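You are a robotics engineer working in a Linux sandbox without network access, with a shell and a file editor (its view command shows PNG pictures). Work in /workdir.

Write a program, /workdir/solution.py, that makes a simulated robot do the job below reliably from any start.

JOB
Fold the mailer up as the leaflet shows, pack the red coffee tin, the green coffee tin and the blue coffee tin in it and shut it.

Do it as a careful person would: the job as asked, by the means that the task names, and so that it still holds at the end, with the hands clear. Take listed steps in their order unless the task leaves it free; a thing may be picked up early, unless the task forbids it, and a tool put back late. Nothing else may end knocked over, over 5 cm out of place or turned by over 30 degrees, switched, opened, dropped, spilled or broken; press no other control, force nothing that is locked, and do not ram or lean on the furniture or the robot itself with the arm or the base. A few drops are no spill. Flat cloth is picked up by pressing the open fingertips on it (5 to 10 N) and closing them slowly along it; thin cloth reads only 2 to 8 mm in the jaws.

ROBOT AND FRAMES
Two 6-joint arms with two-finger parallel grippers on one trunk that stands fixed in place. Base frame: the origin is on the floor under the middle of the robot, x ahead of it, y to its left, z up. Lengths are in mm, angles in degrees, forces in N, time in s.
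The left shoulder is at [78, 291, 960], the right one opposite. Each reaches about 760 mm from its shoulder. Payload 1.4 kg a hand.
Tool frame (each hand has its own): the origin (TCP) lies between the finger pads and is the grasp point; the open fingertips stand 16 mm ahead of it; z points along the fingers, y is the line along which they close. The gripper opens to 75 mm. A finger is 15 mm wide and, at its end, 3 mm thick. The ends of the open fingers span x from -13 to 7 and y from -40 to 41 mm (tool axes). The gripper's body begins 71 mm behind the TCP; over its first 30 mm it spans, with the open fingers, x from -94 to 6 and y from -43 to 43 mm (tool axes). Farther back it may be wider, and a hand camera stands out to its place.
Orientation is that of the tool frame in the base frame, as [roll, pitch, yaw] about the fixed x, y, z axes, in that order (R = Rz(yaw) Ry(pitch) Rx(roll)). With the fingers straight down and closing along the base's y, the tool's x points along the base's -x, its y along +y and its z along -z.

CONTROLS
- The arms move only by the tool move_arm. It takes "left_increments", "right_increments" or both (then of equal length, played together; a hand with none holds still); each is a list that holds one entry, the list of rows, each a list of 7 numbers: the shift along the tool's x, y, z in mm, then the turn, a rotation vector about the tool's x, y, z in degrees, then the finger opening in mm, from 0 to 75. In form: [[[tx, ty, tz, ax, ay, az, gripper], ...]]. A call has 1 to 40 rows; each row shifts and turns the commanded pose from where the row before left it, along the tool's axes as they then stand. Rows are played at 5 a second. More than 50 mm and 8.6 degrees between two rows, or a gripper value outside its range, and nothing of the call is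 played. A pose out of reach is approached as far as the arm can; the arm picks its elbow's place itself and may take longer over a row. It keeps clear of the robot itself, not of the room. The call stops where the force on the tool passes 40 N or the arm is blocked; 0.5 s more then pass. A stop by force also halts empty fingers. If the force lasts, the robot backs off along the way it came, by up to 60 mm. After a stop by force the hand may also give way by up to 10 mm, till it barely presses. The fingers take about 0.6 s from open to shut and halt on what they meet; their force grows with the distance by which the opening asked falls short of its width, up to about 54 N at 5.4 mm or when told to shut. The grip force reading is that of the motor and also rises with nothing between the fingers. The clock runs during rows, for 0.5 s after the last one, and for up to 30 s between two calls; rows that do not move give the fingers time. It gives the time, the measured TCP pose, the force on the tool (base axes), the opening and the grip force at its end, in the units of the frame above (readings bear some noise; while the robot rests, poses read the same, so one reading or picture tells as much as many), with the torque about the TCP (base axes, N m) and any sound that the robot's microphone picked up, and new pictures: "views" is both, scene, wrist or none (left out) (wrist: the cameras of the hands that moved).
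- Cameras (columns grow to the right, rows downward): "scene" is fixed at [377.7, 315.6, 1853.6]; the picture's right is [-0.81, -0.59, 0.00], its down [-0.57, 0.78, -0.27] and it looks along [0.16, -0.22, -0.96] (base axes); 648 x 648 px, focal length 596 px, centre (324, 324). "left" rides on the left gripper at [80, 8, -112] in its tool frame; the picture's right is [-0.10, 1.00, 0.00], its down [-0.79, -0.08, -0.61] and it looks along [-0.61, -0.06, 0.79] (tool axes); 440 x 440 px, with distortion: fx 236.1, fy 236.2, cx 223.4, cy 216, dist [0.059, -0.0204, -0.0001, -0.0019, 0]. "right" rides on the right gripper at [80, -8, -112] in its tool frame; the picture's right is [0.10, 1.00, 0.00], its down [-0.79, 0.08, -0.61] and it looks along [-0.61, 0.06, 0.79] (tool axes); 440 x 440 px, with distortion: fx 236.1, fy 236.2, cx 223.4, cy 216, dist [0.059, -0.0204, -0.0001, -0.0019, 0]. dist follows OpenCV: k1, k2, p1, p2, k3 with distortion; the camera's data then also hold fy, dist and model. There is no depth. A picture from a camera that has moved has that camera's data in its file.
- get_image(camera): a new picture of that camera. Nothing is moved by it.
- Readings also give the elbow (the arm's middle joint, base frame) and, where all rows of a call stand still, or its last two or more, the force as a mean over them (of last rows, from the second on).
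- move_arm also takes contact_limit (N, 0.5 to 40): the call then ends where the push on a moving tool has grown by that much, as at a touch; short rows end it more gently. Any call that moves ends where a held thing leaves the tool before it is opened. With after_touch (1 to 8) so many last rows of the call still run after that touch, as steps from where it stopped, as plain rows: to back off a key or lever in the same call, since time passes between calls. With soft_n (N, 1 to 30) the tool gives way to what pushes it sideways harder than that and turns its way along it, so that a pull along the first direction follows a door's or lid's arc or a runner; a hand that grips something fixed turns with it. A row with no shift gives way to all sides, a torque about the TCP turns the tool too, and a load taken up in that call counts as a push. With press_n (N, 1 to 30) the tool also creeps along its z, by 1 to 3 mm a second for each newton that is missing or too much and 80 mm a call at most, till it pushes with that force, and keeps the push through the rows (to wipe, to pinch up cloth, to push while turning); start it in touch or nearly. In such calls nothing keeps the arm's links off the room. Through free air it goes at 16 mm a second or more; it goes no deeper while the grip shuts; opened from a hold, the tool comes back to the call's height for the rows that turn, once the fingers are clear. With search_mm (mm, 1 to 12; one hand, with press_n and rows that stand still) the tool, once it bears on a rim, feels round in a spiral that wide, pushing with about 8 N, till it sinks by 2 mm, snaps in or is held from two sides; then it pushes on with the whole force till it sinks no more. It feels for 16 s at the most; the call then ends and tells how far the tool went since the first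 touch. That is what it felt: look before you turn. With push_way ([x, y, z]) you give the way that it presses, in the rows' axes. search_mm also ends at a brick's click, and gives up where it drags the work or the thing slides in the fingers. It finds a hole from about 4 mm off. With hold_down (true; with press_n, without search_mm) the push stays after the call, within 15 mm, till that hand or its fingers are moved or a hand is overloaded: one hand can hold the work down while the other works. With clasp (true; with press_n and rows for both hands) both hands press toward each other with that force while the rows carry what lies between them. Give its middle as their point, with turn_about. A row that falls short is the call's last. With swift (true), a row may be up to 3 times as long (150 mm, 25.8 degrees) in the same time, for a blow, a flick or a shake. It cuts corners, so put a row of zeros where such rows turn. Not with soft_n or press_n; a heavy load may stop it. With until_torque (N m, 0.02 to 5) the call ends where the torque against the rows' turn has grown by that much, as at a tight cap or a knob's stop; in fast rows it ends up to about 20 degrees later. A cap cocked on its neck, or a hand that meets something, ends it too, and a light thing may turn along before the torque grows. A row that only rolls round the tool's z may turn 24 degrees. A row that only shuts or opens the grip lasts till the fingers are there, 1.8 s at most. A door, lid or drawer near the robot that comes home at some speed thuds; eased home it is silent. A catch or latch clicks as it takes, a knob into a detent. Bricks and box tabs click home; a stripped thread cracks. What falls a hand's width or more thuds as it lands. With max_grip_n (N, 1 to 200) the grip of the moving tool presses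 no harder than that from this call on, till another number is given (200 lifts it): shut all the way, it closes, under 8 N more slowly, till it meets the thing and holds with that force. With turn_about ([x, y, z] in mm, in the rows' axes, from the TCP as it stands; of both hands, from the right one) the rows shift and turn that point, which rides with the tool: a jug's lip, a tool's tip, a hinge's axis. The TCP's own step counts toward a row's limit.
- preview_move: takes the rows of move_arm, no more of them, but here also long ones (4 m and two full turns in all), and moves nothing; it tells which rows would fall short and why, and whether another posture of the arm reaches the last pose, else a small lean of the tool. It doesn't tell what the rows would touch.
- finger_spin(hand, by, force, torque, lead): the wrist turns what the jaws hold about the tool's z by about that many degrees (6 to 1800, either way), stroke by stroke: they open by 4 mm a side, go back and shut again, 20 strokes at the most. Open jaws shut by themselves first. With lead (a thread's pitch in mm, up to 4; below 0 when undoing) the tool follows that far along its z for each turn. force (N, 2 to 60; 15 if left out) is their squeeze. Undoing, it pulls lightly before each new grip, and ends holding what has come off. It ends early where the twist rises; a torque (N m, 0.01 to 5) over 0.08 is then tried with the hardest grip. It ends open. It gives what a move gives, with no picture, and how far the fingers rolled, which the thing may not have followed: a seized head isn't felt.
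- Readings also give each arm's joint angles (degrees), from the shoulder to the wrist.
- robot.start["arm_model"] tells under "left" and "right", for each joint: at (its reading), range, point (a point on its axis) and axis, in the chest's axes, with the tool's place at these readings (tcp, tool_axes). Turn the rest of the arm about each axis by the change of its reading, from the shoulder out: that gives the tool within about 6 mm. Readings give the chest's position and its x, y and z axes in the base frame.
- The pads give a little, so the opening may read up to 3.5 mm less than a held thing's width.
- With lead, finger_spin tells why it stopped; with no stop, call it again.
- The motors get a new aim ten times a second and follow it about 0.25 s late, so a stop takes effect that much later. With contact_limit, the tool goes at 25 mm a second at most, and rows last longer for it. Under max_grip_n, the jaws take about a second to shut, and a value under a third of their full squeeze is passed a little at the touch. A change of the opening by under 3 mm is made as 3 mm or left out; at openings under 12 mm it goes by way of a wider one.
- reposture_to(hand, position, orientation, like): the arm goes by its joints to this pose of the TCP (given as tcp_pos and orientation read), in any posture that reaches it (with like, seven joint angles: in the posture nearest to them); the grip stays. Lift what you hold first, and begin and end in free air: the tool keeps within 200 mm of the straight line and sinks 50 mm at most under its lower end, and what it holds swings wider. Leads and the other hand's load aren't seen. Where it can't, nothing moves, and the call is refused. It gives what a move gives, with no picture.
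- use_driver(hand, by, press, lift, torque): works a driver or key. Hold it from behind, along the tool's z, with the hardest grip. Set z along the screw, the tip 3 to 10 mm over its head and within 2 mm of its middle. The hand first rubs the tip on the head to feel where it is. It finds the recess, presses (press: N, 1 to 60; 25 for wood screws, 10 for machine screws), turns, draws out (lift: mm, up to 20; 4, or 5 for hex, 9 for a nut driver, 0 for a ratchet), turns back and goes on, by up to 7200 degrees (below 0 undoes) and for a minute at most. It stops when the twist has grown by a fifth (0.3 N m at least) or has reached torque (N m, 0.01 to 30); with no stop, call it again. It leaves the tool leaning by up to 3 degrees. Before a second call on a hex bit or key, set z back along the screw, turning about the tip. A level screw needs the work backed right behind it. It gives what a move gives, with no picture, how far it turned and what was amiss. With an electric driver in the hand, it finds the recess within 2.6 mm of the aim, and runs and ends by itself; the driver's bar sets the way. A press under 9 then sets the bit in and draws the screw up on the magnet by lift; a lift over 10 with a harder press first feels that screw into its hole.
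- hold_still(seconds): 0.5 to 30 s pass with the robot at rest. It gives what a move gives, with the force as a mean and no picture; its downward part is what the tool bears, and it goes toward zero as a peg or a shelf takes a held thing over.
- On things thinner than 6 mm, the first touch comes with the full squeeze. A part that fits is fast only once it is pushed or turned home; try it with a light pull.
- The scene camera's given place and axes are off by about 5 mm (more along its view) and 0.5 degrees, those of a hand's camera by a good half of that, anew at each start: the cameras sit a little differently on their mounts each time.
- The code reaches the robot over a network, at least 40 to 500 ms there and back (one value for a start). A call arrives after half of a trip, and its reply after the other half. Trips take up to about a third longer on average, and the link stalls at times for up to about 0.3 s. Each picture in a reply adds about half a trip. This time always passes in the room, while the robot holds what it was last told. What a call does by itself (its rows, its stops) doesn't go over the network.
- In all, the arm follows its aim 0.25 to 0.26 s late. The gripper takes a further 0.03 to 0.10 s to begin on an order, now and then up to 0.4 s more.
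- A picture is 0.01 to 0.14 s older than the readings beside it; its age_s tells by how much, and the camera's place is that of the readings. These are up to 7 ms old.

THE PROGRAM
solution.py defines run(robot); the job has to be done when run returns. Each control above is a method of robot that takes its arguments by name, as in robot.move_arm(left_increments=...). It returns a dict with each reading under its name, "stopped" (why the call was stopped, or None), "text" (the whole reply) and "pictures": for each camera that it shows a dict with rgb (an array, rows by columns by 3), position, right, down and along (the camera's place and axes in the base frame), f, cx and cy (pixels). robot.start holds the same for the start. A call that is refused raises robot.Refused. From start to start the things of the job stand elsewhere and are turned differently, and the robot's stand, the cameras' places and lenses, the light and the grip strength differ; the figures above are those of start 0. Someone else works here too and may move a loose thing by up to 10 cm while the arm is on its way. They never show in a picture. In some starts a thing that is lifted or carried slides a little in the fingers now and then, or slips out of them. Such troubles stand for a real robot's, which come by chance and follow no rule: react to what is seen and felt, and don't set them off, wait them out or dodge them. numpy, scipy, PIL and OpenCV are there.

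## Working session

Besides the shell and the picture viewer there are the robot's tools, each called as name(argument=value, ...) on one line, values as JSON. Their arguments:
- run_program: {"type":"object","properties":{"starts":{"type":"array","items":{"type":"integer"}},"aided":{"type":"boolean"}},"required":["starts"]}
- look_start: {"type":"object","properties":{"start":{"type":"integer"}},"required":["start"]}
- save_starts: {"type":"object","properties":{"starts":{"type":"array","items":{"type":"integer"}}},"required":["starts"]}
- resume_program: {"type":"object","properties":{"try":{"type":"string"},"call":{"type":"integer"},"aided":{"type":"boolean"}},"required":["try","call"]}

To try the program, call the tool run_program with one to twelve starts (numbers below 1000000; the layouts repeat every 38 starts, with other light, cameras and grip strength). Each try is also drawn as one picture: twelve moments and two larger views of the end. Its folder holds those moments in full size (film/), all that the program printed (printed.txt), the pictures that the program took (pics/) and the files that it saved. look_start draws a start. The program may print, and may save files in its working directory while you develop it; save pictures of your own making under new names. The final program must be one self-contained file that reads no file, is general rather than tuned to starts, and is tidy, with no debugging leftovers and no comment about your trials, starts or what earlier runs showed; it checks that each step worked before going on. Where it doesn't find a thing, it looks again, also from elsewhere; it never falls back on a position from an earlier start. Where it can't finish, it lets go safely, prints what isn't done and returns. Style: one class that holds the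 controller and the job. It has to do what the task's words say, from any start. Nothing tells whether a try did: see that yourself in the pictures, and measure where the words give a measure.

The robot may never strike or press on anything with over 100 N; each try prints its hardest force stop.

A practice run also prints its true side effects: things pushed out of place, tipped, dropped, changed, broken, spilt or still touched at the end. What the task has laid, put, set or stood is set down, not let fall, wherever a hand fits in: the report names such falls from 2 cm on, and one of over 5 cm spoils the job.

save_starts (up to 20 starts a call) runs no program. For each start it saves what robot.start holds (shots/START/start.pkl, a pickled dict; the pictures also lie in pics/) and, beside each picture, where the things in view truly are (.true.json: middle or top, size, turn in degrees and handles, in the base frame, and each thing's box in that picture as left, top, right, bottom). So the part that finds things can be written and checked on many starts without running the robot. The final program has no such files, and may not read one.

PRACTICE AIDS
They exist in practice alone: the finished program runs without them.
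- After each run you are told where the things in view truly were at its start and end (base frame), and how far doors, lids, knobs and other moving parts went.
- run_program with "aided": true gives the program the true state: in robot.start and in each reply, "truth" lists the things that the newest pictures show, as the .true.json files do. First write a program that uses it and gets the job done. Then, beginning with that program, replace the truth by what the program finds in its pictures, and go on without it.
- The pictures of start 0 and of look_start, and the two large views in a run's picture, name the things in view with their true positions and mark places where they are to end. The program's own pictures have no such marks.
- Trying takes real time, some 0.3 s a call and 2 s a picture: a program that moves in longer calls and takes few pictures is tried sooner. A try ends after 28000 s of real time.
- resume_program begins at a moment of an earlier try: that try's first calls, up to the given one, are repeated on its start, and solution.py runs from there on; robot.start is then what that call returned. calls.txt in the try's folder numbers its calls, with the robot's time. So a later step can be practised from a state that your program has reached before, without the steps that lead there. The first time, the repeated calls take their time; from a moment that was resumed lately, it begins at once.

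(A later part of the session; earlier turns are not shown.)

```bash
cd /workdir; cat w/steps2.py; cat w/steps3.py; cat w/steps4.py; cat w/job_a.py; cat w/mock.py
```

```text
def home(h): return P([SIDE[h]*215,-65,150],FL(h,20))
def go_home(b,*hs,**kw): b.go('home',**{h:(home(h),0) for h in hs or HANDS},joint=True,quiet=True,**kw)
def hold_in(b,h,u,v=-5,F=15):
    R=FL(h,30,5); go_home(b,h)
    b.go('hold',**{h:[P([u,-40,130],R),P([u,v,70],R),P([u,v,14],R)]},quiet=True)
    b.go('hold',**{h:[P([u,v,3],R),W(P([u,v,3],R),F=[0,0,-F],at=TIP)]},step=4,hold=1)
def hold_out(b,h):
    T=b.aim(h); b.go('unhold',**{h:[T,T_of([0,0,8])@T]},step=6,quiet=True)
    b.go('unhold',**{h:[T_of([0,0,67])@T,T_of([0,-35,127])@T,home(h)]},quiet=True)
def ear(b,h,f,th=88,top=160):
    s=SIDE[h]; er=np.array([0,f*cs(th),sn(th)]); n=np.array([0,-f*sn(th),cs(th)]); U=np.array([s,0,0.]); R=SL(h,58,25) if f>0 else FL(h,40,5)
    RR=lambda a: SL(h,np.interp(a,[40,160],[58,50]),np.interp(a,[40,160],[25,52])) if f>0 else FL(h,40,np.interp(a,[60,160],[5,-12]))
    E=h[0].upper()+('BE' if f>0 else 'FE')
    def arc(a,r=42,e=None): return W(P(np.array([105*s,66.5*f,1.5])+22*er+r*(U*cs(a)+n*sn(a))+4*(U*sn(a)-n*cs(a)),RR(a)),0,ang={E:e} if e else None)
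    if f>0: pre=[P([s*215,0,90],R),P([s*205,105,45],R),P([s*185,120,24],R),P([s*140,120,24],R)]
    else: pre=[P([s*140,-127,100],R),P([s*140,-127,24],R)]
    b.go('pre',**{h:pre[0]},joint=True,quiet=True)
    b.go('in',**{h:pre[1:]},quiet=True)
    b.go('ear',**{h:[arc(a,e=a) for a in np.linspace(-32,top,12)]},step=14,hold=1,views='scene')
    b.go('back',**{h:[arc(a,e=max(a,88)) for a in np.linspace(top,65,5)[1:]]+[T_of([s*50,-f*10,70])@arc(65).T]},step=20,views='scene',quiet=True)
def flap(b,h,v=-22):
    s=SIDE[h]; X=lambda u,z: np.array([s*u,v,z]); RR=lambda lean,pitch: SL(h,lean)@rot([0,1,0],-pitch); N=h[0].upper()
    sy=np.sign(SL(h,50)[2,1]); UP=lambda w:(2.5,sy*(w/2+1.4),13)
    def rise(a,r,lean=58,pitch=0): return W(P(X(108.3+r*cs(a),1.5+r*sn(a)),RR(lean,pitch)),0,ang={N+'OW':max(a-8,0)})
    def roll(phi,r=42):
        I=np.array([108.3-6.8*sn(phi/2),64.6+6.8*cs(phi/2)]); u=I+r*np.array([-sn(phi),cs(phi)])+3*np.array([cs(phi),sn(phi)])
        if phi<60: w=64*phi/60; lean=50
        else:
            d=np.array([111.5,np.interp(phi,[90,120,150,180],[42,38,28,22.6])])-u; w=np.hypot(*d)-2.8; lean=np.degrees(np.arctan2(-d[1],d[0]))
        return W(tip(X(*u),RR(lean,np.interp(phi,[0,60],[10,22])),UP(w)),w,ang={N+'OW':90,N+'WT':phi/2,N+'IW':phi/2,N+'FE':90,N+'BE':90})
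    def lift(a,r,lean,n=0,t=0):
        w=rise(a,r,lean); w.F=np.array([-s*(n*cs(a+8)+t*sn(a+8)),0,-n*sn(a+8)+t*cs(a+8)]); return w
    b.go('pre',**{h:(T_of([0,0,70])@rise(0,142,28).T,0)},joint=True,quiet=True)
    b.go('low',**{h:[rise(4,142,28),rise(1,140,28)]},step=15,hold=1)
    b.go('touch',**{h:[lift(1,130,28),lift(1,129,28,3)]},step=5,hold=1,views='scene')
    b.go('under',**{h:[lift(8,127,30,3,1),lift(16,124,36,3,1.5),lift(28,119,44,2,1.5)]},step=7,views='scene')
    b.go('raise',**{h:[rise(42,112,52),rise(55,110,54),rise(70,110,53,5),rise(80,112,50,10),roll(0)]},step=14,hold=1,views='scene')
    b.go('roll',**{h:[roll(p) for p in(15,30,45,60,75,90,105,120)]},step=6,views='scene')
    b.go('roll',**{h:[roll(p) for p in(135,150,160)]},step=6,hold=1,views='scene')
    T=T_of([0,0,8])@roll(180).T; Y=[0,s,0]; o=X(111,30)
    b.go('squeeze',**{h:W(T,0)},step=6,hold=5,views='scene',max_grip_n=28)
    c0=b.clicks
    for k in range(4):
        A=about(o,Y,11)@T
        b.go('rock',**{h:[A,A,A,T]},ang=2.5,hold=2,max_grip_n=28,views='scene')
        if b.width(h)<10.5: break
    b.go('light',**{h:W(T,0)},hold=2,max_grip_n=14,quiet=True)
    for F in(20,26):
        b.go('down',**{h:W(T,0,[0,0,-F],TIP)},step=4,hold=3,views='scene')
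        if b.clicks>c0: break
    b.go('ease',**{h:W(T_of([0,0,-4])@T,0)},step=4,quiet=True)
def flap_off(b,h):
    T=b.aim(h); b.go('off',**{h:[W(T,34),T,T_of([0,0,50])@T,T_of([SIDE[h]*30,-45,100])@T]},step=20,views='scene',max_grip_n=200)
def nudge(b,h,f):
    s=SIDE[h]; k='BW' if f>0 else 'FW'; R=SL(h,58,0) if f>0 else FL(h,25,15)
    Q=lambda a,u: W(P([s*u,f*(66.5+44*cs(a)+7),1.5+44*sn(a)],R),0,ang={k:max(a,86)})
    if f>0:
        b.go('pre',**{h:P([s*205,0,110],R)},joint=True,quiet=True)
        b.go('nudge',**{h:[P([s*205,100,50],R),Q(65,92),Q(85,92),Q(105,92),Q(85,92),Q(65,92),P([s*205,100,50],R),P([s*205,0,110],R)]},step=15,views='scene')
    else:
        b.go('pre',**{h:T_of([0,0,60])@Q(60,50).T},joint=True,quiet=True)
        b.go('nudge',**{h:[Q(60,50),Q(85,50),Q(105,50),Q(85,50),Q(60,50),T_of([0,0,60])@Q(60,50).T]},step=15,views='scene')
def side(b,h):
    o=OTHER[h]; go_home(b); hold_in(b,o,-40*SIDE[h])
    ear(b,h,1); go_home(b,h); ear(b,h,-1); go_home(b,h)
    hold_out(b,o); b.sync()
def slide(b,x,y,yaw,h):
    """the hand h has hold of a side wall"""
    N=MT(x,y,yaw); T=b.aim(h); D=vec(inv(b.M)@N)
    b.go('slide',**{h:[W(T_of([0,0,2])@delta(D*t)@T) for t in(0,.5,1)]},step=15,hold=1,max_grip_n=25); b.M=N
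def flatten(b,h):
    s=SIDE[h]; R=SL(h,50,0,10); Q=lambda u,v,e=None: W(P([s*u,v,135],R),0,ang={h[0].upper()+'WG':e} if e else None)
    b.go('pre',**{h:Q(140,5)},joint=True,quiet=True)
    b.go('flatten',**{h:[Q(140,35),Q(140,60,1),Q(138,85,-25)]},step=12,hold=1,views='scene')
    b.go('back',**{h:[Q(140,40,1),Q(160,5)]},step=20,views='scene')
import numpy as np, cv2
from scipy.spatial.transform import Rotation as Rot
def _about(p,ax,deg):
    T=np.eye(4); T[:3,:3]=Rot.from_rotvec(np.array(ax,float)*np.radians(deg)).as_matrix(); T[:3,3]=p-T[:3,:3]@p; return T
def rect(a,b,c,d): return [(a,c),(b,c),(b,d),(a,d)]
PAN={'F':(None,None,None,rect(-108.3,108.3,-66.5,66.5)),
 'FW':('F',(0,-66.5),(0,-1),rect(-105,105,-128.7,-66.5)),
 'BW':('F',(0,66.5),(0,1),rect(-105,105,66.5,129.5)),
 'L':('BW',(0,129.5),(0,1),rect(-97.2,97.2,129.5,256.5)),
 'TF':('L',(0,256.5),(0,1),[(92,256.5),(92,295),(86,308),(73,313.5),(-73,313.5),(-86,308),(-92,295),(-92,256.5)])}
for s,n in((1,'R'),(-1,'L')):
    for f,w in((-1,'F'),(1,'B')):
        PAN[n+w+'E']=(w+'W',(s*105,0),(s,0),[(s*u,f*v) for u,v in[(105,69),(166,69),(166,112),(143,124.5),(105,127)]])
    PAN[n+'OW']=('F',(s*108.3,0),(s,0),rect(s*108.3,s*171.4,-66,66))
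    PAN[n+'WT']=(n+'OW',(s*171.4,0),(s,0),rect(s*171.4,s*178.2,-62.5,62.5))
    PAN[n+'IW']=(n+'WT',(s*178.2,0),(s,0),[(s*178.2,-62.5),(s*238,-60),(s*238,60),(s*178.2,62.5)])
    PAN[n+'WG']=('L',(s*97.2,0),(s,0),[(s*u,v) for u,v in[(97.2,130.5),(112,137),(130,153),(143,172),(150,188),(150,232),(97.2,251)]])
def frames(ang):
    T={'F':np.eye(4)}
    for k,(par,p,out,_) in PAN.items():
        if par: T[k]=T[par]@_about(np.array([*p,1.5]),np.cross([*out,0],[0,0,1]),ang.get(k,0))
    return T
DM={}
for k,v in PAN.items():
    m=np.ones((800,800),np.uint8); cv2.fillPoly(m,[np.round(np.array(v[3])+400).astype(np.int32)],0); DM[k]=cv2.distanceTransform(m,cv2.DIST_L2,5)
def grip_pts(hand,w):
    P=[]
    for z in np.arange(14,-72,-5.):
        x0=np.interp(-z,[-16,0,24,39,48,50],[-3,-20,-40,-60,-85,-94]); t=np.interp(14-z,[0,20,40,65,85],[2.75,6,11,21,24])
        for x in np.linspace(x0,7,max(2,int((7-x0)/8))):
            tt=t if x>-45 else min(t,10)
            for sy in(1,-1): P+=[(x,sy*w/2,z),(x,sy*min(w/2+tt,max(43,w/2+3)),z)]
    P+=[(x,y,z) for x in np.linspace(-94,6,9) for y in np.linspace(-43,43,7) for z in(-71,-86,-101)]
    cy=8 if hand=='left' else -8
    P+=[(85+a,cy+b,-122+c) for a in(-17,0,17) for b in(-15,0,15) for c in(-17,0,17)]+[(x,0,-118) for x in range(0,70,10)]
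    P+=[(-44+33*np.cos(a),33*np.sin(a),z) for a in np.arange(12)*np.pi/6 for z in(-115,-140,-165,-195)]
    return np.array(P)
def housing(hand,T,M):
    B=M@T; Wc=B[:3,3]-166.5*B[:3,2]-44*B[:3,0]; d=Wc-[60,300 if hand=='left' else -300,960.]; er=np.r_[d[:2],0]/np.hypot(*d[:2]); et=np.array([-er[1],er[0],0])
    ax=np.cross(B[:3,2],et); ax/=np.linalg.norm(ax); c=np.cross(ax,et)
    Q=np.array([Wc+ax*l+31*(et*np.cos(a)+c*np.sin(a)) for l in(40,60,82) for a in np.arange(12)*np.pi/6])
    return (Q-M[:3,3])@M[:3,:3]
def clear(hand,T,w,ang,M,skip=12):
    P=grip_pts(hand,w); P=P[P[:,2]<14-skip]; Q=np.r_[P@T[:3,:3].T+T[:3,3],housing(hand,T,M)]; r={'table':Q[:,2].min()}
    for k,F in frames(ang).items():
        q=(Q-F[:3,3])@F[:3,:3]; i=np.clip(np.round(q[:,:2]+400).astype(int),0,799)
        r[k]=np.hypot(DM[k][i[:,1],i[:,0]],q[:,2]-1.5).min()-1.5
    return r
def tin(b,p,spot,h='right'):
    """p: base position of the tin's middle"""
    s=SIDE[h]; Mi=inv(b.M); c=(Mi@np.r_[p,1])[:3]; best=[]
    for lean in range(0,55,5):
        def ok(q,yaws,box): return max((min(min(min(margin(h,b.M@T_of(np.r_[q[:2],z],FL(h,lean,0,y))),min(v for k,v in clear(h,T_of(np.r_[q[:2],z],FL(h,lean,0,y)),68,b.ang,b.M).items() if k not in('F','table')) if box else 99) for z in(q[2],100)),12)-abs(y-yaws[len(yaws)//2])*.02,y) for y in yaws)
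        a=ok(c+[0,0,5],range(20,130,5),0); d=ok(np.r_[spot,28],range(-30,35,5),1)
        best.append((min(a[0],d[0])-lean*.05,lean,a[1],d[1]))
    m,lean,y1,y2=max(best); b.p('# tin',c,round(m),lean,y1,y2); print('tin',c,round(m),lean,y1,y2)
    A=lambda z: T_of(np.r_[c[:2],c[2]+z],FL(h,lean,0,y1)); Z=lambda z: T_of(np.r_[spot,21.5+z],FL(h,lean,0,y2))
    via=T_of([210,-25,115],FL(h,lean,0,0))
    b.go('pre',**{h:[(via,75),(A(80),75)]},joint=True,quiet=True)
    b.go('down',**{h:[A(30),A(7)]},step=15,hold=2,at=(0,0,0),views='both')
    b.go('grip',**{h:W(grip=0)},hold=6,max_grip_n=30,at=(0,0,0))
    b.go('lift',**{h:[A(40),A(85)]},step=15,hold=4,at=(0,0,0))
    b.go('carry',**{h:[via,T_of([0,-25-spot[1],0])@Z(95)]},joint=True,quiet=True)
    b.go('lower',**{h:[Z(80),Z(20),Z(11)]},step=15,hold=1,at=(0,0,0),views='scene')
    b.go('set',**{h:[Z(6)]},step=3,hold=2,at=(0,0,0))
    b.go('open',**{h:[W(grip=68)]},hold=3,max_grip_n=200,quiet=True)
    b.go('up',**{h:[Z(70),T_of([0,-25-spot[1],0])@Z(95)]},views='scene',quiet=True)
    b.p('#',[(Mi@GAUGE@np.r_[t['centre'],1])[:3] for t in b.last['truth'] if t['name']=='coffee tin'])
def hold_tin(b,h,u,v=-12,F=22):
    R=FL(h,30,28); go_home(b,h)
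    b.go('hold',**{h:[P([u*1.5,-55,130],R),P([u,v-8,75],R),P([u,v,52],R)]},quiet=True)
    b.go('hold',**{h:[P([u,v,41],R),W(P([u,v,41],R),F=[0,0,-F],at=TIP)]},step=4,hold=1)
def unhold_tin(b,h):
    T=b.aim(h); b.go('unhold',**{h:[T,T_of([0,0,8])@T]},step=6,quiet=True)
    b.go('unhold',**{h:[T_of([0,-8,35])@T,T_of([SIDE[h]*30,-45,90])@T,home(h)]},quiet=True)
def wing(b,h,top=172,z=132,lean=58):
    s=SIDE[h]; E=h[0].upper()+'WG'; Hn=np.array([97.2*s,67.5,z]); d=lambda a: np.array([s*cs(a),-sn(a),0]); nb=lambda a: np.array([s*sn(a),cs(a),0])
    sy=np.sign(FL(h,0)[1,1])
    G=lambda a,back=0,g=None: W(P(Hn+30*d(a),FL(h,lean,0,a))@T_of([0,0,-back]),g,ang=None if back else {E:a})
    def Q(a,F=3.5):
        w=np.interp(a,[75,100],[10,30]); at=(2.5,sy*(w/2+1.4),14)
        return W(tip(Hn+np.interp(a,[75,105],[32,42])*d(a)+3*nb(a)+[0,np.interp(a,[100,160],[0,6]),-4],FL(h,lean,0,np.interp(a,[75,130],[70,80])),at),w,-F*nb(a),at,ang={E:min(max(a,88),165)})
    b.go('pre',**{h:[W(P([s*200,0,150],FL(h,45)),50),G(0,50,50)]},joint=True,quiet=True)
    b.go('in',**{h:[G(0)]},step=20,hold=1,views='scene')
    b.go('grip',**{h:W(grip=0)},hold=5,max_grip_n=20,quiet=True)
    b.go('roll',**{h:[G(a) for a in np.linspace(0,70,8)[1:]]},hold=1,views='scene')
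    for a1,a2 in((70,110),(110,150),(150,top)):
        b.go('wing',**{h:[Q(a) for a in np.linspace(a1,a2,5)[1:]]},step=10,hold=1,views='scene',max_grip_n=200)
    b.go('back',**{h:[Q(a,0) for a in np.linspace(top,100,5)[1:]]+[T_of([s*12,-8,0])@Q(100).T,T_of([s*25,-55,25])@Q(100).T]},step=20,views='scene',quiet=True)
def tuck(b,h='right',r=30,u=62,be=35):
    s=SIDE[h]; Hn=np.array([0,66.5,191.5]); R0=axes([-s*cs(be),0,-sn(be)],[s*sn(be),0,-cs(be)])
    G=lambda a,L=0,back=0,g=None: W(about([0,66.5,64.5],[1,0,0],L)@about(Hn,[1,0,0],a)@P(Hn+[s*u,0,r],R0)@T_of([0,0,-back]),g,ang=None if back else {'TF':a,'L':L})
    b.go('pre',**{h:[W(P([s*200,0,228],SL(h,50)),50),G(0,0,70,50)]},joint=True,quiet=True)
    b.go('in',**{h:[G(0)]},step=20,hold=1,views='both')
    b.go('grip',**{h:W(grip=0)},hold=5,max_grip_n=25,quiet=True)
    b.go('roll',**{h:[G(a) for a in np.linspace(0,70,11)[1:]]+[G(85,-5),G(95,-12),G(103,-18)]},hold=1,views='scene')
    b.go('back',**{h:[G(90,-10),G(70,0),G(52,3)]},hold=1,views='scene')
    b.go('open',**{h:[W(grip=36),W(grip=36),G(52,0,55)]},max_grip_n=200,views='scene')
def shut(b,h='right',TOP=119,r=45):
    u=35*SIDE[h]; Hn=np.array([66.5,64.5]); d=lambda a: np.array([-sn(a),cs(a)]); nb=lambda a: np.array([cs(a),sn(a)]); sy=np.sign(FL(h,0)[1,1])
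    def G(L,TF,lean,c,off=3,F=0):
        p=Hn+127*d(L)+r*d(L+TF)+off*nb(L+TF); w=(3+c-(p-Hn)@nb(L))/cs(L-lean)-2.8; at=(2.5,-sy*(w/2+1.4),14)
        return W(tip([u,*p],FL(h,20,lean),at),w,np.r_[0,-F*d(L)],at,ang={'L':L,'TF':max(TF,52)})
    def Q(L,fwd,w=75,F=0,s=96):
        at=(2.5,sy*(w/2+1.4),14)
        return W(tip([u,*(Hn+s*d(L)+3*nb(L))],FL(h,20,fwd),at),w,-F*np.r_[0,nb(L)],at,ang={'L':L,'TF':100})
    A=G(1,50,14,14,22)
    b.go('pre',**{h:[(T_of([SIDE[h]*70,0,10])@A.T,A.grip),A]},joint=True,quiet=True)
    b.go('push',**{h:[G(1,50,12,14),G(4,56,11,12,F=3),G(8,72,9,10,F=5),G(12,92,7,7,F=5)]},step=6,hold=1,views='scene')
    b.go('push',**{h:[G(15,106,5,3,F=5),G(17,TOP,3,-1,F=5)]},step=6,hold=1,views='scene')
    unhold_tin(b,OTHER[h])
    b.go('lid',**{h:[G(L,TOP,L-14,-1,F=4) for L in(28,40)]},step=6,ang=4,hold=1,views='scene')
    b.go('lid',**{h:[G(L,TOP,L-14,-1,F=3) for L in(50,58)]},step=6,ang=4,hold=1,views='scene')
    b.go('enter',**{h:[G(L,TOP,L-14,-1,F=2) for L in(63,68)]},step=5,ang=4,hold=1,views='scene')
    b.go('free',**{h:[Q(70,40,44,3),Q(72,25,52,4),Q(74,5,75,4)]},step=5,ang=4,hold=1,views='scene')
    b.go('home',**{h:[Q(L,5,F=5) for L in(78,84,88)]},step=5,hold=1,views='scene')
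    b.go('press',**{h:[Q(89,5,F=14)]},step=5,hold=3,views='scene')
    b.go('off',**{h:[Q(89,5),Q(80,5),Q(50,5),T_of([SIDE[h]*120,0,60])@Q(50,5).T]},step=8,views='scene')
def job(b):
    b.go('park',left=(park('left'),0),right=(park('right'),0),joint=True,quiet=True)
    drag(b,370,130,-90)
    pinch(b,(238,0),(1,0))
    pinch(b,(-55,-128.7),(0,-1))
    pinch(b,(-238,0),(-1,0))
    pinch(b,(-150,195),(-1,0),top=34)
    backwall(b)
"""Offline stand-in: perfect tracking, no physics. usage: mock.py start"""
import sys,pickle,os,importlib.util,numpy as np
from scipy.spatial.transform import Rotation as Rot
LIM=float(os.environ.get('LIM',6))
class Mock:
    class Refused(Exception): pass
    def __init__(s,st):
        s.start=st; s.st=dict(st); s.t=0; s.st['truth']=[dict(t,now=15) if 'now' in t else t for t in __import__('json').load(open(f'/workdir/shots/{sys.argv[1]}/pics/000_scene.true.json'))['things']]
    hits={}
    def check(s,tag,h,k,T,w,ang,M):
        import model
        for p,d in model.clear(h,T,w,ang,M).items():
            if d<(LIM if p not in('table','F') else 1.5) and d<s.hits.get((tag,h[0],p),(99,))[0]: s.hits[tag,h[0],p]=(round(d),k)
    def move_arm(s,**kw):
        if s.hits: print('near',*{f'{t}/{h}' for t,h,p in s.hits},*[f'{p}:{d}@{k}' for (t,h,p),(d,k) in s.hits.items()]); s.hits={}
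        s.st=dict(s.st)
        for h in('left','right'):
            if h+'_increments' not in kw: continue
            p=np.array(s.st[h+'_tcp_pos']); R=Rot.from_euler('xyz',s.st[h+'_orientation'],degrees=True)
            rows=kw[h+'_increments'][0]; assert 1<=len(rows)<=40
            for r in rows:
                assert np.linalg.norm(r[:3])<=50 and np.linalg.norm(r[3:6])<=8.6 and 0<=r[6]<=75,r
                p=p+R.apply(r[:3]); R=R*Rot.from_rotvec(r[3:6],degrees=True)
            s.st[h+'_tcp_pos']=p; s.st[h+'_orientation']=R.as_euler('xyz',degrees=True); s.st[h+'_grip_width']=rows[-1][6]
        for h in('left','right'): s.st[h+'_grip_width']=max(s.st[h+'_grip_width'],0) if 'max_grip_n' not in kw or kw['max_grip_n']>100 else 68
        s.st['time_s']+=len(rows)*.2+.7
        return s.st
    def get_image(s,camera): return s.st
    def hold_still(s,seconds): return s.st
if __name__=='__main__':
    st=pickle.load(open(f'/workdir/shots/{sys.argv[1]}/start.pkl','rb'))
    sp=importlib.util.spec_from_file_location('sol','/workdir/solution.py'); m=importlib.util.module_from_spec(sp); sp.loader.exec_module(m)
    os.makedirs('/tmp/mock',exist_ok=True); os.chdir('/tmp/mock'); r=Mock(st); m.run(r); print('mock time',round(r.st['time_s']))
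```

```bash
cd /workdir; cat w/flat.py; cat w/t9.py; cat w/t10.py; cat w/lay.py; cat w/crop.py; cat w/lg.sh; ls runs; du -sh runs; ls runs/048*; ls shots/14 shots/14/*
```

```text
import numpy as np, cv2
from scipy.spatial.transform import Rotation as Rot
from scipy.optimize import least_squares
from scipy import ndimage as ndi
HALF=[(10,-128.7),(105,-128.7),(108,-127),(143,-124.5),(166,-112),(166,-69),(171.4,-66),(171.4,-62.5),(238,-60),(238,60),(171.4,62.5),(171.4,66),(166,69),(166,112),(143,124.5),(108,127),(99,130.5),(112,137),(130,153),(143,172),(150,188),(150,232),(97,251),(97,256.5),(92,256.5),(92,295),(86,308),(73,313.5)]
OUT=np.array(HALF+[(-u,v) for u,v in HALF[::-1]],float)
CRE=[((-95,-66.5),(95,-66.5)),((-95,66.5),(95,66.5)),((-90,129.5),(90,129.5)),((-85,256.5),(85,256.5))]
SLOT=[]
for s in(1,-1):
    CRE+=[((s*108.3,-18),(s*108.3,18)),((s*105,-122),(s*105,-74)),((s*105,74),(s*105,122)),((s*97.2,138),(s*97.2,248)),((s*174.8,-56),(s*174.8,56))]
    SLOT+=[((s*101.3,24),(s*101.3,47)),((s*101.3,-47),(s*101.3,-24)),((s*113,67.3),(s*160,67.3)),((s*113,-67.3),(s*160,-67.3))]
def samples(step=10):
    P=[];N=[];K=[]
    segs=[(OUT[i],OUT[(i+1)%len(OUT)],0) for i in range(len(OUT))]+[(a,b,1) for a,b in CRE]+[(a,b,2) for a,b in SLOT]
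    for a,b,k in segs:
        a=np.array(a,float);b=np.array(b,float);L=np.linalg.norm(b-a)
        if L<18.5 : continue
        n=int(round(L/step)); t=(b-a)/L
        for i in range(n): P.append(a+(b-a)*(i+.5)/n);N.append([t[1],-t[0]]);K.append(k)
    return np.array(P),np.array(N),np.array(K)
SP,SN,SK=samples()
def camT(pic):
    T=np.eye(4); R=np.column_stack([pic['right'],pic['down'],pic['along']]); u,_,v=np.linalg.svd(R); T[:3,:3]=u@v; T[:3,3]=pic['position']; return T
def project(pic,C,P):
    c=(P-C[:3,3])@C[:3,:3]; z=np.maximum(c[...,2],1)
    x=np.clip(c[...,0]/z,-1.5,1.5); y=np.clip(c[...,1]/z,-1.5,1.5)
    if 'dist' in pic:
        k1,k2,p1,p2,k3=pic['dist']; r2=x*x+y*y; rr=np.minimum(r2,2); g=1+k1*rr+k2*rr*rr+k3*rr**3
        x,y=x*g+2*p1*x*y+p2*(r2+2*x*x),y*g+p1*(r2+2*y*y)+2*p2*x*y
    return np.stack([pic['f']*x+pic['cx']-.5,pic.get('fy',pic['f'])*y+pic['cy']-.5],-1)
def feats(pic):
    im=cv2.GaussianBlur(pic['rgb'].astype(np.float32),(0,0),0.6)+4
    lum=np.log(im.sum(2)); sat=np.log(im[...,0]/im[...,2])
    ok=(cv2.GaussianBlur(sat,(0,0),1.2)>0.25)&(im.sum(2)>110)
    ok=cv2.morphologyEx(ok.astype(np.uint8),cv2.MORPH_CLOSE,np.ones((7,7),np.uint8))
    ok=cv2.erode(ok,np.ones((5,5),np.uint8),borderValue=0)
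    return np.dstack([lum,sat,ok.astype(np.float32)])
def P3(p,z=3.): return np.concatenate([p,np.full(p.shape[:-1]+(1,),z)],-1)
def sample(F,q):
    sh=q.shape[:-1]; q=q.reshape(sh[0],-1,2).astype(np.float32)
    return cv2.remap(F,q[...,0],q[...,1],cv2.INTER_LINEAR,borderValue=0).reshape(*sh,-1)
def scores(pic,F,C,rng):
    d=np.arange(-rng-8,rng+8.01,0.5); t=np.arange(-4,4.1,1.)
    TT=np.stack([-SN[:,1],SN[:,0]],1)
    G=SP[:,None,None]+SN[:,None,None]*d[None,:,None,None]+TT[:,None,None]*t[None,None,:,None]
    V=sample(F,project(pic,C,P3(G))); ok=V[...,2].min(2)>.99; lum=V[...,0].mean(2); sat=V[...,1].mean(2)
    e=ndi.gaussian_filter1d(sat,3,1,order=1)*7.5/0.12
    r=ndi.gaussian_filter1d(lum,5,1,order=2)*25/0.03
    r2=ndi.gaussian_filter1d(lum,3,1,order=2)*9/0.06
    S=np.where(SK[:,None]==0,e,np.where(SK[:,None]==1,r,r2))
    S=np.where(ndi.minimum_filter1d(ok,21,1),S,0)
    return d[16:-16],S[:,16:-16]
def delta(x):
    T=np.eye(4);T[:3,:3]=Rot.from_rotvec(np.radians(x[3:])).as_matrix();T[:3,3]=x[:3];return T
def coarse(pic,F,C,rng=50,arng=8):
    s=2.; U,V=np.meshgrid(np.arange(-250-rng,250+rng+1,s),np.arange(-140-rng,325+rng+1,s))
    I=sample(F,project(pic,C,P3(np.stack([U,V],-1)))); ok=cv2.erode((I[...,2]>.99).astype(np.uint8),np.ones((7,7),np.uint8))
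    gx=ndi.gaussian_filter(I[...,1],1,order=(0,1))*ok*2.5/.12; gy=ndi.gaussian_filter(I[...,1],1,order=(1,0))*ok*2.5/.12
    rx=ndi.gaussian_filter(I[...,0],(2,1.3),order=(0,2))*ok*1.7/.03; ry=ndi.gaussian_filter(I[...,0],(1.3,2),order=(2,0))*ok*1.7/.03
    M=[ndi.gaussian_filter(np.clip(a,-1,1),1).astype(np.float32) for a in(gx,gy)]+[ndi.gaussian_filter(np.clip(a,0,1),1).astype(np.float32) for a in(rx,ry)]
    best=(-1e9,)
    for a in np.arange(-arng,arng+.1,1.):
        c,sn=np.cos(np.radians(a)),np.sin(np.radians(a)); R=np.array([[c,-sn],[sn,c]]); p=SP@R.T; n=SN@R.T
        ix=np.clip(np.round((p[:,0]+250)/s).astype(int),0,250); iy=np.clip(np.round((p[:,1]+140)/s).astype(int),0,232)
        tot=0
        for m,w in zip(M,[n[:,0]*(SK==0),n[:,1]*(SK==0),n[:,0]**2*(SK>0),n[:,1]**2*(SK>0)]):
            t=np.zeros((233,251),np.float32); np.add.at(t,(iy,ix),w); tot=tot+cv2.matchTemplate(m,t,cv2.TM_CCORR)
        j,i=np.unravel_index(tot.argmax(),tot.shape)
        if tot.max()>best[0]: best=(tot.max(),i*s-rng,j*s-rng,a)
    return np.linalg.inv(delta([best[1],best[2],0,0,0,best[3]]))@C,best
def fit(pic,C0,sig=(30,30,30,8,8,8),do_coarse=True):
    """C0: camera in the blank's frame (z=0 table)."""
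    F=feats(pic); C=C0;b=None
    if do_coarse: C,b=coarse(pic,F,C0)
    for rng in(14,10,7,5,3,3):
        d,S=scores(pic,F,C,rng); W=np.clip(S,0,1.5)*np.exp(-.5*(d/rng)**2)+1e-3*S
        j=W.argmax(1); i=np.arange(len(j)); w=np.clip(S[i,j],0,1); use=(w>.3)&(j>0)&(j<len(d)-1)
        j=np.clip(j,1,len(d)-2); a,m,c=S[i,j-1],S[i,j],S[i,j+1]; off=d[j]+0.5*np.clip(.5*(a-c)/np.minimum(a-2*m+c,-1e-6),-2,2)
        q=project(pic,C,P3(SP+SN*off[:,None]))[use]; TT=np.stack([-SN[:,1],SN[:,0]],1)
        t=(project(pic,C,P3(SP+TT))-project(pic,C,P3(SP)))[use]; n=np.stack([t[:,1],-t[:,0]],1)/np.linalg.norm(t,axis=1)[:,None]
        P=P3(SP[use]); ww=w[use]
        D=np.linalg.inv(C0)@C; x0=np.r_[D[:3,3],np.degrees(Rot.from_matrix(D[:3,:3]).as_rotvec())]
        def res(x): return np.r_[((project(pic,C0@delta(x),P)-q)*n).sum(1)*ww,x/np.array(sig)]
        r=least_squares(res,x0,loss='cauchy',f_scale=max(.7,rng/4)); C=C0@delta(r.x)
    e=r.fun[:-6]/ww
    return C,dict(n=use.sum(),inl=(abs(e)<1).sum(),rms=np.sqrt(np.mean(np.minimum(e*e,4))),b=b,off=off,use=use,cov=np.linalg.inv(r.jac.T@r.jac))
def blankT(c,yaw): return delta([c[0],c[1],740,0,0,yaw])
def draw(pic,C,s=2):
    im=cv2.resize(pic['rgb'][:,:,::-1],None,fx=s,fy=s,interpolation=cv2.INTER_CUBIC)
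    for p in project(pic,C,P3(SP)): cv2.circle(im,tuple(int(v) for v in (p+.5)*s),1,(255,0,0),-1)
    return im
import sys;sys.path.insert(0,'w')
RESUME=None
exec(open('w/base2.py').read())
import flat
def apex(pic,q):
    x0,y0=int(q[0])-22,int(q[1])-20
    g=pic['rgb'][y0:y0+46,x0:x0+45].astype(np.float32).sum(2)
    fg=np.percentile(g[-8:],10); bg=np.median(g[:8])
    if bg<2*fg+30: return None
    n,lab=cv2.connectedComponents(cv2.morphologyEx((g<fg+.4*(bg-fg)).astype(np.uint8),cv2.MORPH_OPEN,np.ones((3,3),np.uint8)))
    if n<2 or not lab[-1].any(): return None
    m=(lab==np.bincount(lab[-1][lab[-1]>0]).argmax()).astype(np.uint8); top=np.nonzero(m.any(1))[0][0]
    if top<4 or top>34: return None
    near=cv2.dilate(m,np.ones((5,5),np.uint8))>0; ring=(cv2.dilate(m,np.ones((9,9),np.uint8))>0)&~near; ring[top+8:]=False
    bg=np.median(g[ring]); fg=np.median(g[top+3:top+10][cv2.erode(m,np.ones((3,3),np.uint8))[top+3:top+10]>0])
    a=np.clip((bg-g)/(bg-fg),0,1)*near; c=np.r_[0,np.cumsum(a.sum(1))]
    A=45*(pic['f']/236)**2
    y=np.interp(A,c+np.arange(len(c))*1e-6,np.arange(len(c))); w=np.clip(y-np.arange(len(a)),0,1)[:,None]*a
    return np.array([x0+(w*np.arange(45)).sum()/w.sum(),y0+(w*np.arange(46)[:,None]).sum()/w.sum()])
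if __name__=='__main__':
  out={h:[] for h in HANDS}
  for s in range(38):
    d=pickle.load(open(f'shots/{s}/start.pkl','rb'))
    for h in HANDS:
        pic=d['pictures'][h]; T=T_of(d[h+'_tcp_pos'],Rot.from_euler('xyz',d[h+'_orientation'],degrees=True).as_matrix()); X=inv(T)@flat.camT(pic); w=d[h+'_grip_width']
        P=np.array([[6,k*(w/2+1.4),13] for k in(1,-1)]); q=flat.project(pic,X,P); a=[apex(pic,x) for x in q]
        if any(x is None for x in a): continue
        out[h].append((np.array(a)-q).ravel())
        if s<3: print(s,h,X[:3,3],pic['f'],pic['cx'],pic['cy'],out[h][-1])
  for h in HANDS:
    o=np.array(out[h]); print(h,len(o),'mean',o.mean(0),'sd',o.std(0),'diff',(o[:,:2]-o[:,2:]).mean(0),(o[:,:2]-o[:,2:]).std(0),'max',abs(o-o.mean(0)).max(0))
import sys;sys.path.insert(0,'w')
from t9 import *
from scipy.optimize import least_squares
np.set_printoptions(precision=2)
out=pickle.load(open('w/cal.pkl','rb'))
for run,M0 in(('004_start13',MT(360,104,-84)),('004_start14',MT(353,66,-102))):
    log=pickle.load(open(f'runs/{run}/log.pkl','rb')); tips={h:[] for h in HANDS}
    for e in log:
        r=e[-1]
        for h in HANDS:
            pic=(r.get('pictures') or {}).get(h)
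            if pic is None or h+'_tcp_pos' not in r: continue
            T=T_of(r[h+'_tcp_pos'],Rot.from_euler('xyz',r[h+'_orientation'],degrees=True).as_matrix()); X=inv(T)@flat.camT(pic); w=r[h+'_grip_width']
            P=np.array([[5.3,k*(w/2+1.8),12.4] for k in(1,-1)]); a=[apex(pic,x) for x in flat.project(pic,X,P)]
            if all(x is not None for x in a): tips[h].append((pic,X,P,np.array(a)))
    for h in HANDS: print(h,len(tips[h]),np.std([t[3].ravel() for t in tips[h]],0),np.mean([(t[3]-flat.project(t[0],t[1],t[2])).ravel() for t in tips[h]],0))
    data={h:[d for d in out[(run,h)] if d[2]['inl']>105] for h in HANDS}
    for wt in(0,1):
        S=np.r_[20,20,3,[2,2,2,2,2,4,2,2,3,.3,.3,.3]*2]
        def res(x,raw=False):
            r=[]
            for k,h in enumerate(HANDS):
                p=x[3+12*k:][:12]
                for d in data[h]:
                    Tt=inv(M0@delta([x[0],x[1],0,0,0,x[2]]))@fk(h,ik(h,d[0])[0]+p[:6]); C=Tt@inv(d[0])@d[3]@delta(p[6:])
                    Cm=inv(M0)@d[1]@inv(d[0])@d[3]
                    e=vec(inv(C)@Cm); L=np.linalg.cholesky(inv(d[2]['cov']*2+np.diag([.3]*3+[.01]*3)))
                    r.append((Cm@inv(C)@Tt[:,3]-Tt[:,3])[:3] if raw else L.T@e)
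                if not raw: r.append(wt*np.median([(a-flat.project(pic,X@delta(p[6:]),P)).ravel() for pic,X,P,a in tips[h]],0)/.4)
            return np.array(r) if raw else np.r_[np.concatenate(r),x/S]
        r=least_squares(res,np.zeros(27),x_scale=S,loss='soft_l1'); e=res(r.x,True)
        print(run,wt,round(r.cost,1),np.sqrt((e**2).mean(0)),'M',r.x[:3]); print('  L',r.x[3:15]); print('  R',r.x[15:])
import json,pickle,numpy as np,cv2,sys
sys.path.insert(0,'w')
from rect import proj
from flat import OUT
L=[];ims=[]
for s in range(38):
    d=pickle.load(open(f'shots/{s}/start.pkl','rb')); t=json.load(open(f'shots/{s}/pics/000_scene.true.json'))['things']
    m=[x for x in t if x['name']=='mailer'][0]; tins=np.array([x['centre'][:2] for x in t if x['name']=='coffee tin'])
    L.append((s,m['centre'][:2],m['yaw'],tins))
    Y,X=np.meshgrid(np.arange(620,-520,-5.),np.arange(950,50,-5.))
    q=proj(d['pictures']['scene'],np.stack([X,Y,X*0+741],-1)).astype(np.float32)
    im=cv2.remap(d['pictures']['scene']['rgb'][:,:,::-1].copy(),q[...,0],q[...,1],cv2.INTER_AREA)
    im=np.clip(im*(110/im[im.sum(2)>0].mean()),0,255).astype(np.uint8)
    a=np.radians(m['yaw']); P=OUT@np.array([[np.cos(a),np.sin(a)],[-np.sin(a),np.cos(a)]])+m['centre'][:2]
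    px=lambda P: np.stack([(620-P[:,1])/5,(950-P[:,0])/5],1).round().astype(np.int32)
    cv2.polylines(im,[px(P)],True,(255,255,0),1); cv2.line(im,(124,180),(124,170),(0,0,255),2)
    cv2.putText(im,str(s),(3,175),0,.5,(0,255,255),1); ims.append(im)
pickle.dump(L,open('w/lay.pkl','wb'))
while len(ims)%7: ims.append(ims[0]*0)
cv2.imwrite('w/m.png',np.vstack([np.hstack(ims[i:i+7]) for i in range(0,len(ims),7)]))
for s,c,y,t in L:
    a=np.radians(y); R=np.array([[np.cos(a),np.sin(a)],[-np.sin(a),np.cos(a)]])
    print(s,c,y,((t-c)@R.T).round().astype(int).tolist())
"""crop.py run n1 n2 ... : zoomed crops of scene pictures round the mailer"""
import sys,cv2,glob,numpy as np
d=glob.glob(f'/workdir/runs/{sys.argv[1]}_*')[0]; fs=sorted(glob.glob(d+'/pics/*_scene.png'))
idx=[int(a) for a in sys.argv[2:]]; ims=[]
import os
x0,y0,w=map(int,os.environ.get('BOX','170,270,300').split(',')); S=int(os.environ.get('S',420))
for i in idx:
    im=cv2.resize(cv2.imread(fs[i])[y0:y0+w,x0:x0+w],(S,S),interpolation=cv2.INTER_CUBIC); im=np.clip(im*1.25,0,255).astype(np.uint8)
    cv2.putText(im,str(i),(5,20),0,.6,(0,255,255),2); ims.append(im)
c=min(len(ims),3)
while len(ims)%c: ims.append(ims[0]*0)
cv2.imwrite('/workdir/w/m.png',np.vstack([np.hstack(ims[i:i+c]) for i in range(0,len(ims),c)]))
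cut -c1-${1:-150} $(ls -d /workdir/runs/* | tail -1)/log.txt | sed 's/,741.0//; s/tilt0//' | awk '/^time_s/{skip=1} /^[0-9]+ |^   truth|^  !!|^#/{skip=0} !skip' | sed -z 's/ *\n   truth/ |/g; s/  */ /g'
003_start13
004_start13
004_start14
005_start14
006_start14
007_start14
008_start14
009_start14
010_start14
011_start14
012_start14
013_start14
014_start14
015_start14
016_start14
017_start14
018_start14
019_start14
020_start14
021_start14
022_start14
023_start14
024_start14
025_start14
026_start14
027_start14
028_start14
029_start14
030_start14
031_start14
032_start14
033_start14
034_start14
035_start14
036_start14
037_start14
038_start14
039_start14
040_start14
041_start14
042_start14
043_start14
044_start14
045_start14
046_start14
047_start14
048_start14
1.4G	runs
calls.txt
film
film.png
log.pkl
log.txt
pics
printed.txt
solution.py
states.pkl
shots/14/start.pkl

shots/14:
pics
start.pkl

shots/14/pics:
000_left.json
000_left.png
000_left.true.json
000_right.json
000_right.png
000_right.true.json
000_scene.json
000_scene.png
000_scene.true.json
```

View /workdir/shots/14/pics/000_scene.png

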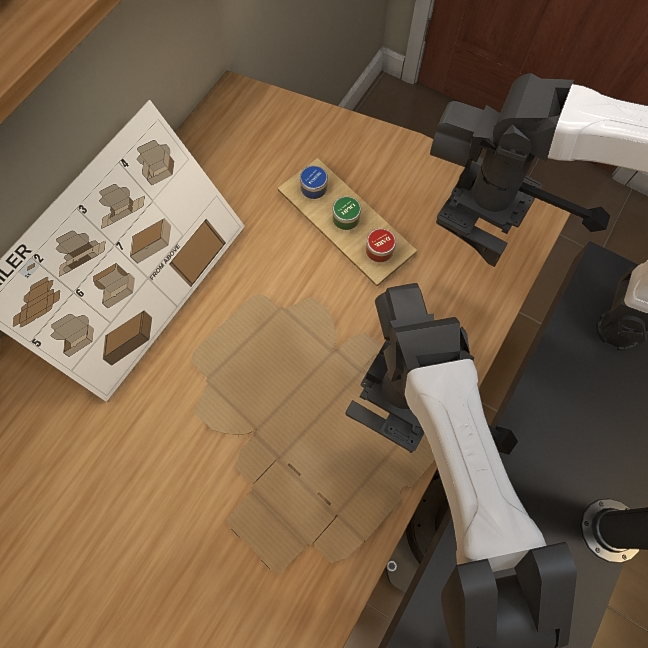

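```bash
cd /workdir; python3 -c "
import json,pickle
t=json.load(open('shots/14/pics/000_scene.true.json'))
for x in t['things']: print(x)
print({k:v for k,v in t.items() if k!='things'})
d=pickle.load(open('shots/14/start.pkl','rb'))
print(d.keys()); 
for k,p in d['pictures'].items(): print(k,{a:(b.shape if a=='rgb' else b) for a,b in p.items()})
import numpy as np
for s in range(38):
    d=pickle.load(open(f'shots/{s}/start.pkl','rb')); p=d['pictures']['scene']
    print(s,np.round(p['position']),np.round(p['along'],2),round(p['f']),p['rgb'].shape[0],'dist' in p, np.round(d['left_tcp_pos']),np.round(d['right_tcp_pos']))
" | cut -c1-330
```

```text
{'name': 'mailer', 'centre': [353.0, 66.0, 741.0], 'size': [216.0, 133.0, 3.0], 'yaw': -102.0, 'tilt': 0, 'foot_top_z': [740.0, 743.0], 'box': [278, 371, 397, 515]}
{'name': 'coffee tin', 'centre': [488.0, -280.0, 768.0], 'size': [55.0, 55.0, 37.0], 'yaw': 64.0, 'tilt': 0, 'foot_top_z': [750.0, 787.0], 'box': [366, 228, 396, 262]}
{'name': 'mailer inside', 'top': [357.0, 65.0, 743.0], 'size': [172.0, 106.0], 'yaw': -102.0}
{'name': 'coffee tin', 'centre': [579.0, -307.0, 768.0], 'size': [55.0, 55.0, 37.0], 'yaw': 73.0, 'tilt': 0, 'foot_top_z': [750.0, 787.0], 'box': [332, 196, 361, 230]}
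{'name': 'coffee tin', 'centre': [670.0, -334.0, 768.0], 'size': [55.0, 55.0, 37.0], 'yaw': 82.0, 'tilt': 0, 'foot_top_z': [750.0, 787.0], 'box': [300, 166, 328, 199]}
{'name': 'mailer front wall', 'centre': [258.0, 86.0, 741.0], 'moves': 'turns', 'axis': [0.21, 0.98, 0.0], 'pivot': [288.0, 79.0, 741.0], 'now': 0.0, 'shut_open': [90.0, 0.0], 'box': [337, 433, 435, 542]}
{'name': 'mailer right front ear', 'centre': [231.0, -46.0, 741.0], 'handles': [[229.0, -71.0, 741.0]], 'moves': 'turns', 'axis': [-0.98, 0.21, 0.0], 'pivot': [235.0, -17.0, 741.0], 'now': -0.0, 'shut_open': [90.0, 0.0]}
{'name': 'mailer right outer wall', 'centre': [324.0, -71.0, 741.0], 'moves': 'turns', 'axis': [-0.98, 0.21, 0.0], 'pivot': [331.0, -40.0, 741.0], 'now': 0.0, 'shut_open': [90.0, 0.0], 'box': [363, 355, 377, 373]}
{'name': 'mailer right wall top', 'centre': [317.0, -106.0, 741.0], 'moves': 'turns', 'axis': [-0.98, 0.21, 0.0], 'pivot': [318.0, -102.0, 741.0], 'now': 0.0, 'shut_open': [90.0, 0.0]}
{'name': 'mailer right inner wall', 'centre': [310.0, -139.0, 741.0], 'handles': [[305.0, -162.0, 741.0]], 'moves': 'turns', 'axis': [-0.98, 0.21, 0.0], 'pivot': [316.0, -109.0, 741.0], 'now': 0.0, 'shut_open': [90.0, 0.0]}
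{'name': 'mailer back wall', 'centre': [449.0, 45.0, 741.0], 'moves': 'turns', 'axis': [-0.21, -0.98, 0.0], 'pivot': [418.0, 52.0, 741.0], 'now': -0.0, 'shut_open': [90.0, 0.0], 'box': [254, 349, 361, 458]}
{'name': 'mailer right back ear', 'centre': [420.0, -86.0, 741.0], 'handles': [[411.0, -110.0, 741.0]], 'moves': 'turns', 'axis': [-0.98, 0.21, 0.0], 'pivot': [428.0, -58.0, 741.0], 'now': 0.0, 'shut_open': [90.0, 0.0], 'box': [337, 332, 381, 370]}
{'name': 'mailer left front ear', 'centre': [286.0, 217.0, 741.0], 'handles': [[295.0, 241.0, 741.0]], 'moves': 'turns', 'axis': [0.98, -0.21, 0.0], 'pivot': [278.0, 189.0, 741.0], 'now': -0.0, 'shut_open': [90.0, 0.0], 'box': [314, 515, 364, 563]}
{'name': 'mailer left outer wall', 'centre': [382.0, 202.0, 741.0], 'moves': 'turns', 'axis': [0.98, -0.21, 0.0], 'pivot': [376.0, 171.0, 741.0], 'now': 0.0, 'shut_open': [90.0, 0.0], 'box': [251, 460, 336, 546]}
{'name': 'mailer left wall top', 'centre': [389.0, 237.0, 741.0], 'moves': 'turns', 'axis': [0.98, -0.21, 0.0], 'pivot': [389.0, 233.0, 741.0], 'now': 0.0, 'shut_open': [90.0, 0.0], 'box': [251, 489, 308, 547]}
{'name': 'mailer left back ear', 'centre': [476.0, 177.0, 741.0], 'handles': [[477.0, 202.0, 741.0]], 'moves': 'turns', 'axis': [0.98, -0.21, 0.0], 'pivot': [472.0, 148.0, 741.0], 'now': 0.0, 'shut_open': [90.0, 0.0], 'box': [235, 434, 278, 483]}
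{'time_s': 0.0}
dict_keys(['stopped', 'text', 'time_s', 'left_tcp_pos', 'left_orientation', 'left_contact_force', 'left_torque', 'left_grip_width', 'left_grasp_force', 'left_joint angles', 'left_elbow', 'right_tcp_pos', 'right_orientation', 'right_contact_force', 'right_torque', 'right_grip_width', 'right_grasp_force', 'right_joint angles', 'ri
scene {'position': array([ 312.4,  241.9, 1772.8]), 'right': array([-0.8577, -0.5141,  0.    ]), 'down': array([-0.4809,  0.8024, -0.3534]), 'along': array([ 0.1817, -0.3031, -0.9355]), 'f': 589.1, 'cx': 324.0, 'cy': 324.0, 'age_s': 0.088, 'rgb': (648, 648, 3)}
right {'position': array([ 213.4, -270.6, 1110.7]), 'right': array([-0.0984,  0.9952,  0.0023]), 'down': array([0.7858, 0.0763, 0.6137]), 'along': array([ 0.6105,  0.0622, -0.7895]), 'f': 236.1, 'cx': 223.4, 'cy': 216.0, 'fy': 236.2, 'dist': array([ 0.059 , -0.0204, -0.0001, -0.0019,  0.    ]), 'model': 'radial', 'age_s': 0.044,
left {'position': array([ 192.8,   30.7, 1064.8]), 'right': array([1.001e-01, 9.949e-01, 3.000e-04]), 'down': array([ 0.784 , -0.079 ,  0.6157]), 'along': array([ 0.6126, -0.0615, -0.788 ]), 'f': 236.1, 'cx': 223.4, 'cy': 216.0, 'fy': 236.2, 'dist': array([ 0.059 , -0.0204, -0.0001, -0.0019,  0.    ]), 'model': 'radial', 'age_s'
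0 [ 378.  316. 1854.] [ 0.16 -0.22 -0.96] 596 648 False [ 299.  150. 1012.] [ 346. -502.  952.]
1 [ 278.   60. 1896.] [ 0.18 -0.05 -0.98] 503 648 False [295. 157. 994.] [ 283. -429.  982.]
2 [ 318.   48. 1882.] [ 0.06 -0.12 -0.99] 491 648 False [359. 164. 953.] [ 339. -509.  953.]
3 [ 190.  272. 2165.] [ 0.19 -0.17 -0.97] 702 648 False [360. 164. 953.] [ 341. -507.  952.]
4 [ 224.  188. 1765.] [ 0.21 -0.28 -0.94] 569 648 False [267.  60. 976.] [ 313. -241. 1010.]
5 [ 347.   64. 1868.] [ 0.19 -0.04 -0.98] 531 648 False [315. 108. 954.] [ 308. -548.  955.]
6 [ 170.  349. 1815.] [ 0.14 -0.33 -0.93] 541 648 False [317. 108. 953.] [ 281. -180. 1026.]
7 [ 336.  -60. 1851.] [ 0.15  0.04 -0.99] 719 648 False [268.  53. 988.] [ 238. -486. 1008.]
8 [ 307.  306. 1792.] [ 0.18 -0.28 -0.94] 557 648 False [315. 109. 975.] [ 246. -480.  999.]
9 [ 405.   65. 1789.] [ 0.12 -0.07 -0.99] 596 648 False [262.  78. 994.] [ 326. -224. 1004.]
10 [ 330.  202. 1824.] [ 0.06 -0.19 -0.98] 531 648 False [268.  52. 954.] [ 357. -170.  954.]
11 [ 322.  138. 1810.] [ 0.15 -0.17 -0.97] 566 648 False [268.  55. 997.] [ 282. -276. 1001.]
12 [-251. 1178. 1857.] [ 0.42 -0.68 -0.6 ] 890 648 False [316. 107. 983.] [ 303. -555.  954.]
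13 [ 294.  174. 1749.] [ 0.11 -0.22 -0.97] 528 648 False [268.  53. 954.] [ 332. -216.  954.]
14 [ 312.  242. 1773.] [ 0.18 -0.3  -0.94] 589 648 False [273.  23. 953.] [ 294. -264.  999.]
15 [ 348.  318. 1778.] [ 0.07 -0.3  -0.95] 530 648 False [324.  84. 952.] [ 330. -216.  953.]
16 [ 283.   87. 1829.] [ 0.1  -0.13 -0.99] 601 648 False [ 268.   49. 1003.] [ 240. -485. 1018.]
17 [ 190. -116. 2173.] [ 0.19  0.13 -0.97] 804 648 False [349. 185. 954.] [ 281. -434.  953.]
18 [   3. -312. 2090.] [ 0.35  0.23 -0.91] 890 648 False [ 271.   40. 1002.] [ 318. -234.  997.]
19 [ -80. -220. 2138.] [ 0.45  0.16 -0.88] 890 648 False [318. 102. 953.] [ 287. -568.  953.]
20 [ 343.  175. 1799.] [ 0.12 -0.19 -0.97] 551 648 False [309. 127. 953.] [ 341. -199.  953.]
21 [  86.  480. 2103.] [ 0.2  -0.28 -0.94] 731 648 False [352. 233. 953.] [323. -87. 953.]
22 [ 324. 1108. 1526.] [ 0.13 -0.84 -0.53] 890 648 False [273.  15. 954.] [ 292. -266.  954.]
23 [ 367.  104. 1873.] [ 0.07 -0.1  -0.99] 543 648 False [354. 177. 953.] [ 348. -497.  952.]
24 [ 260.  321. 1793.] [ 0.1  -0.27 -0.96] 628 648 False [312. 118. 953.] [ 258. -468.  981.]
25 [ 387.   86. 1897.] [ 0.12 -0.07 -0.99] 618 648 False [318. 103. 954.] [ 322. -530.  953.]
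26 [ 326.  294. 1794.] [ 0.17 -0.22 -0.96] 548 648 False [312. 116. 992.] [ 309. -127.  953.]
27 [ 294.  320. 1839.] [ 0.18 -0.18 -0.97] 611 648 False [297. 154. 996.] [ 282. -431.  981.]
28 [ 141. -218. 1834.] [ 0.23  0.33 -0.92] 661 648 False [330. 219. 954.] [ 280. -440.  953.]
29 [ 249.  232. 1853.] [ 0.26 -0.12 -0.96] 659 648 False [307. 131. 953.] [ 342. -508.  953.]
30 [ 292.  420. 1725.] [ 0.12 -0.3  -0.95] 579 648 False [355. 170. 953.] [ 258.  -85. 1021.]
31 [ 454.   42. 1821.] [ 0.04  0.03 -1.  ] 520 648 False [348. 187. 954.] [ 351. -182.  954.]
32 [ 148.  334. 2064.] [ 0.21 -0.28 -0.94] 760 648 False [270.  42. 953.] [ 297. -259. 1025.]
33 [ 290.  233. 1766.] [ 0.14 -0.27 -0.95] 593 648 False [267.  60. 985.] [ 372. -207.  954.]
34 [ 188. -243. 1795.] [ 0.25  0.22 -0.94] 523 648 False [271.  40. 954.] [ 315. -295.  954.]
35 [ 315.  155. 1824.] [ 0.08 -0.09 -0.99] 479 648 False [308. 127. 975.] [ 357. -169.  954.]
36 [ 103.  549. 1715.] [ 0.29 -0.37 -0.88] 587 648 False [337. 207. 953.] [ 286. -424. 1003.]
37 [ 287. -111. 1810.] [ 0.13 -0.01 -0.99] 612 648 False [327.  74. 953.] [ 289. -268. 1023.]
```

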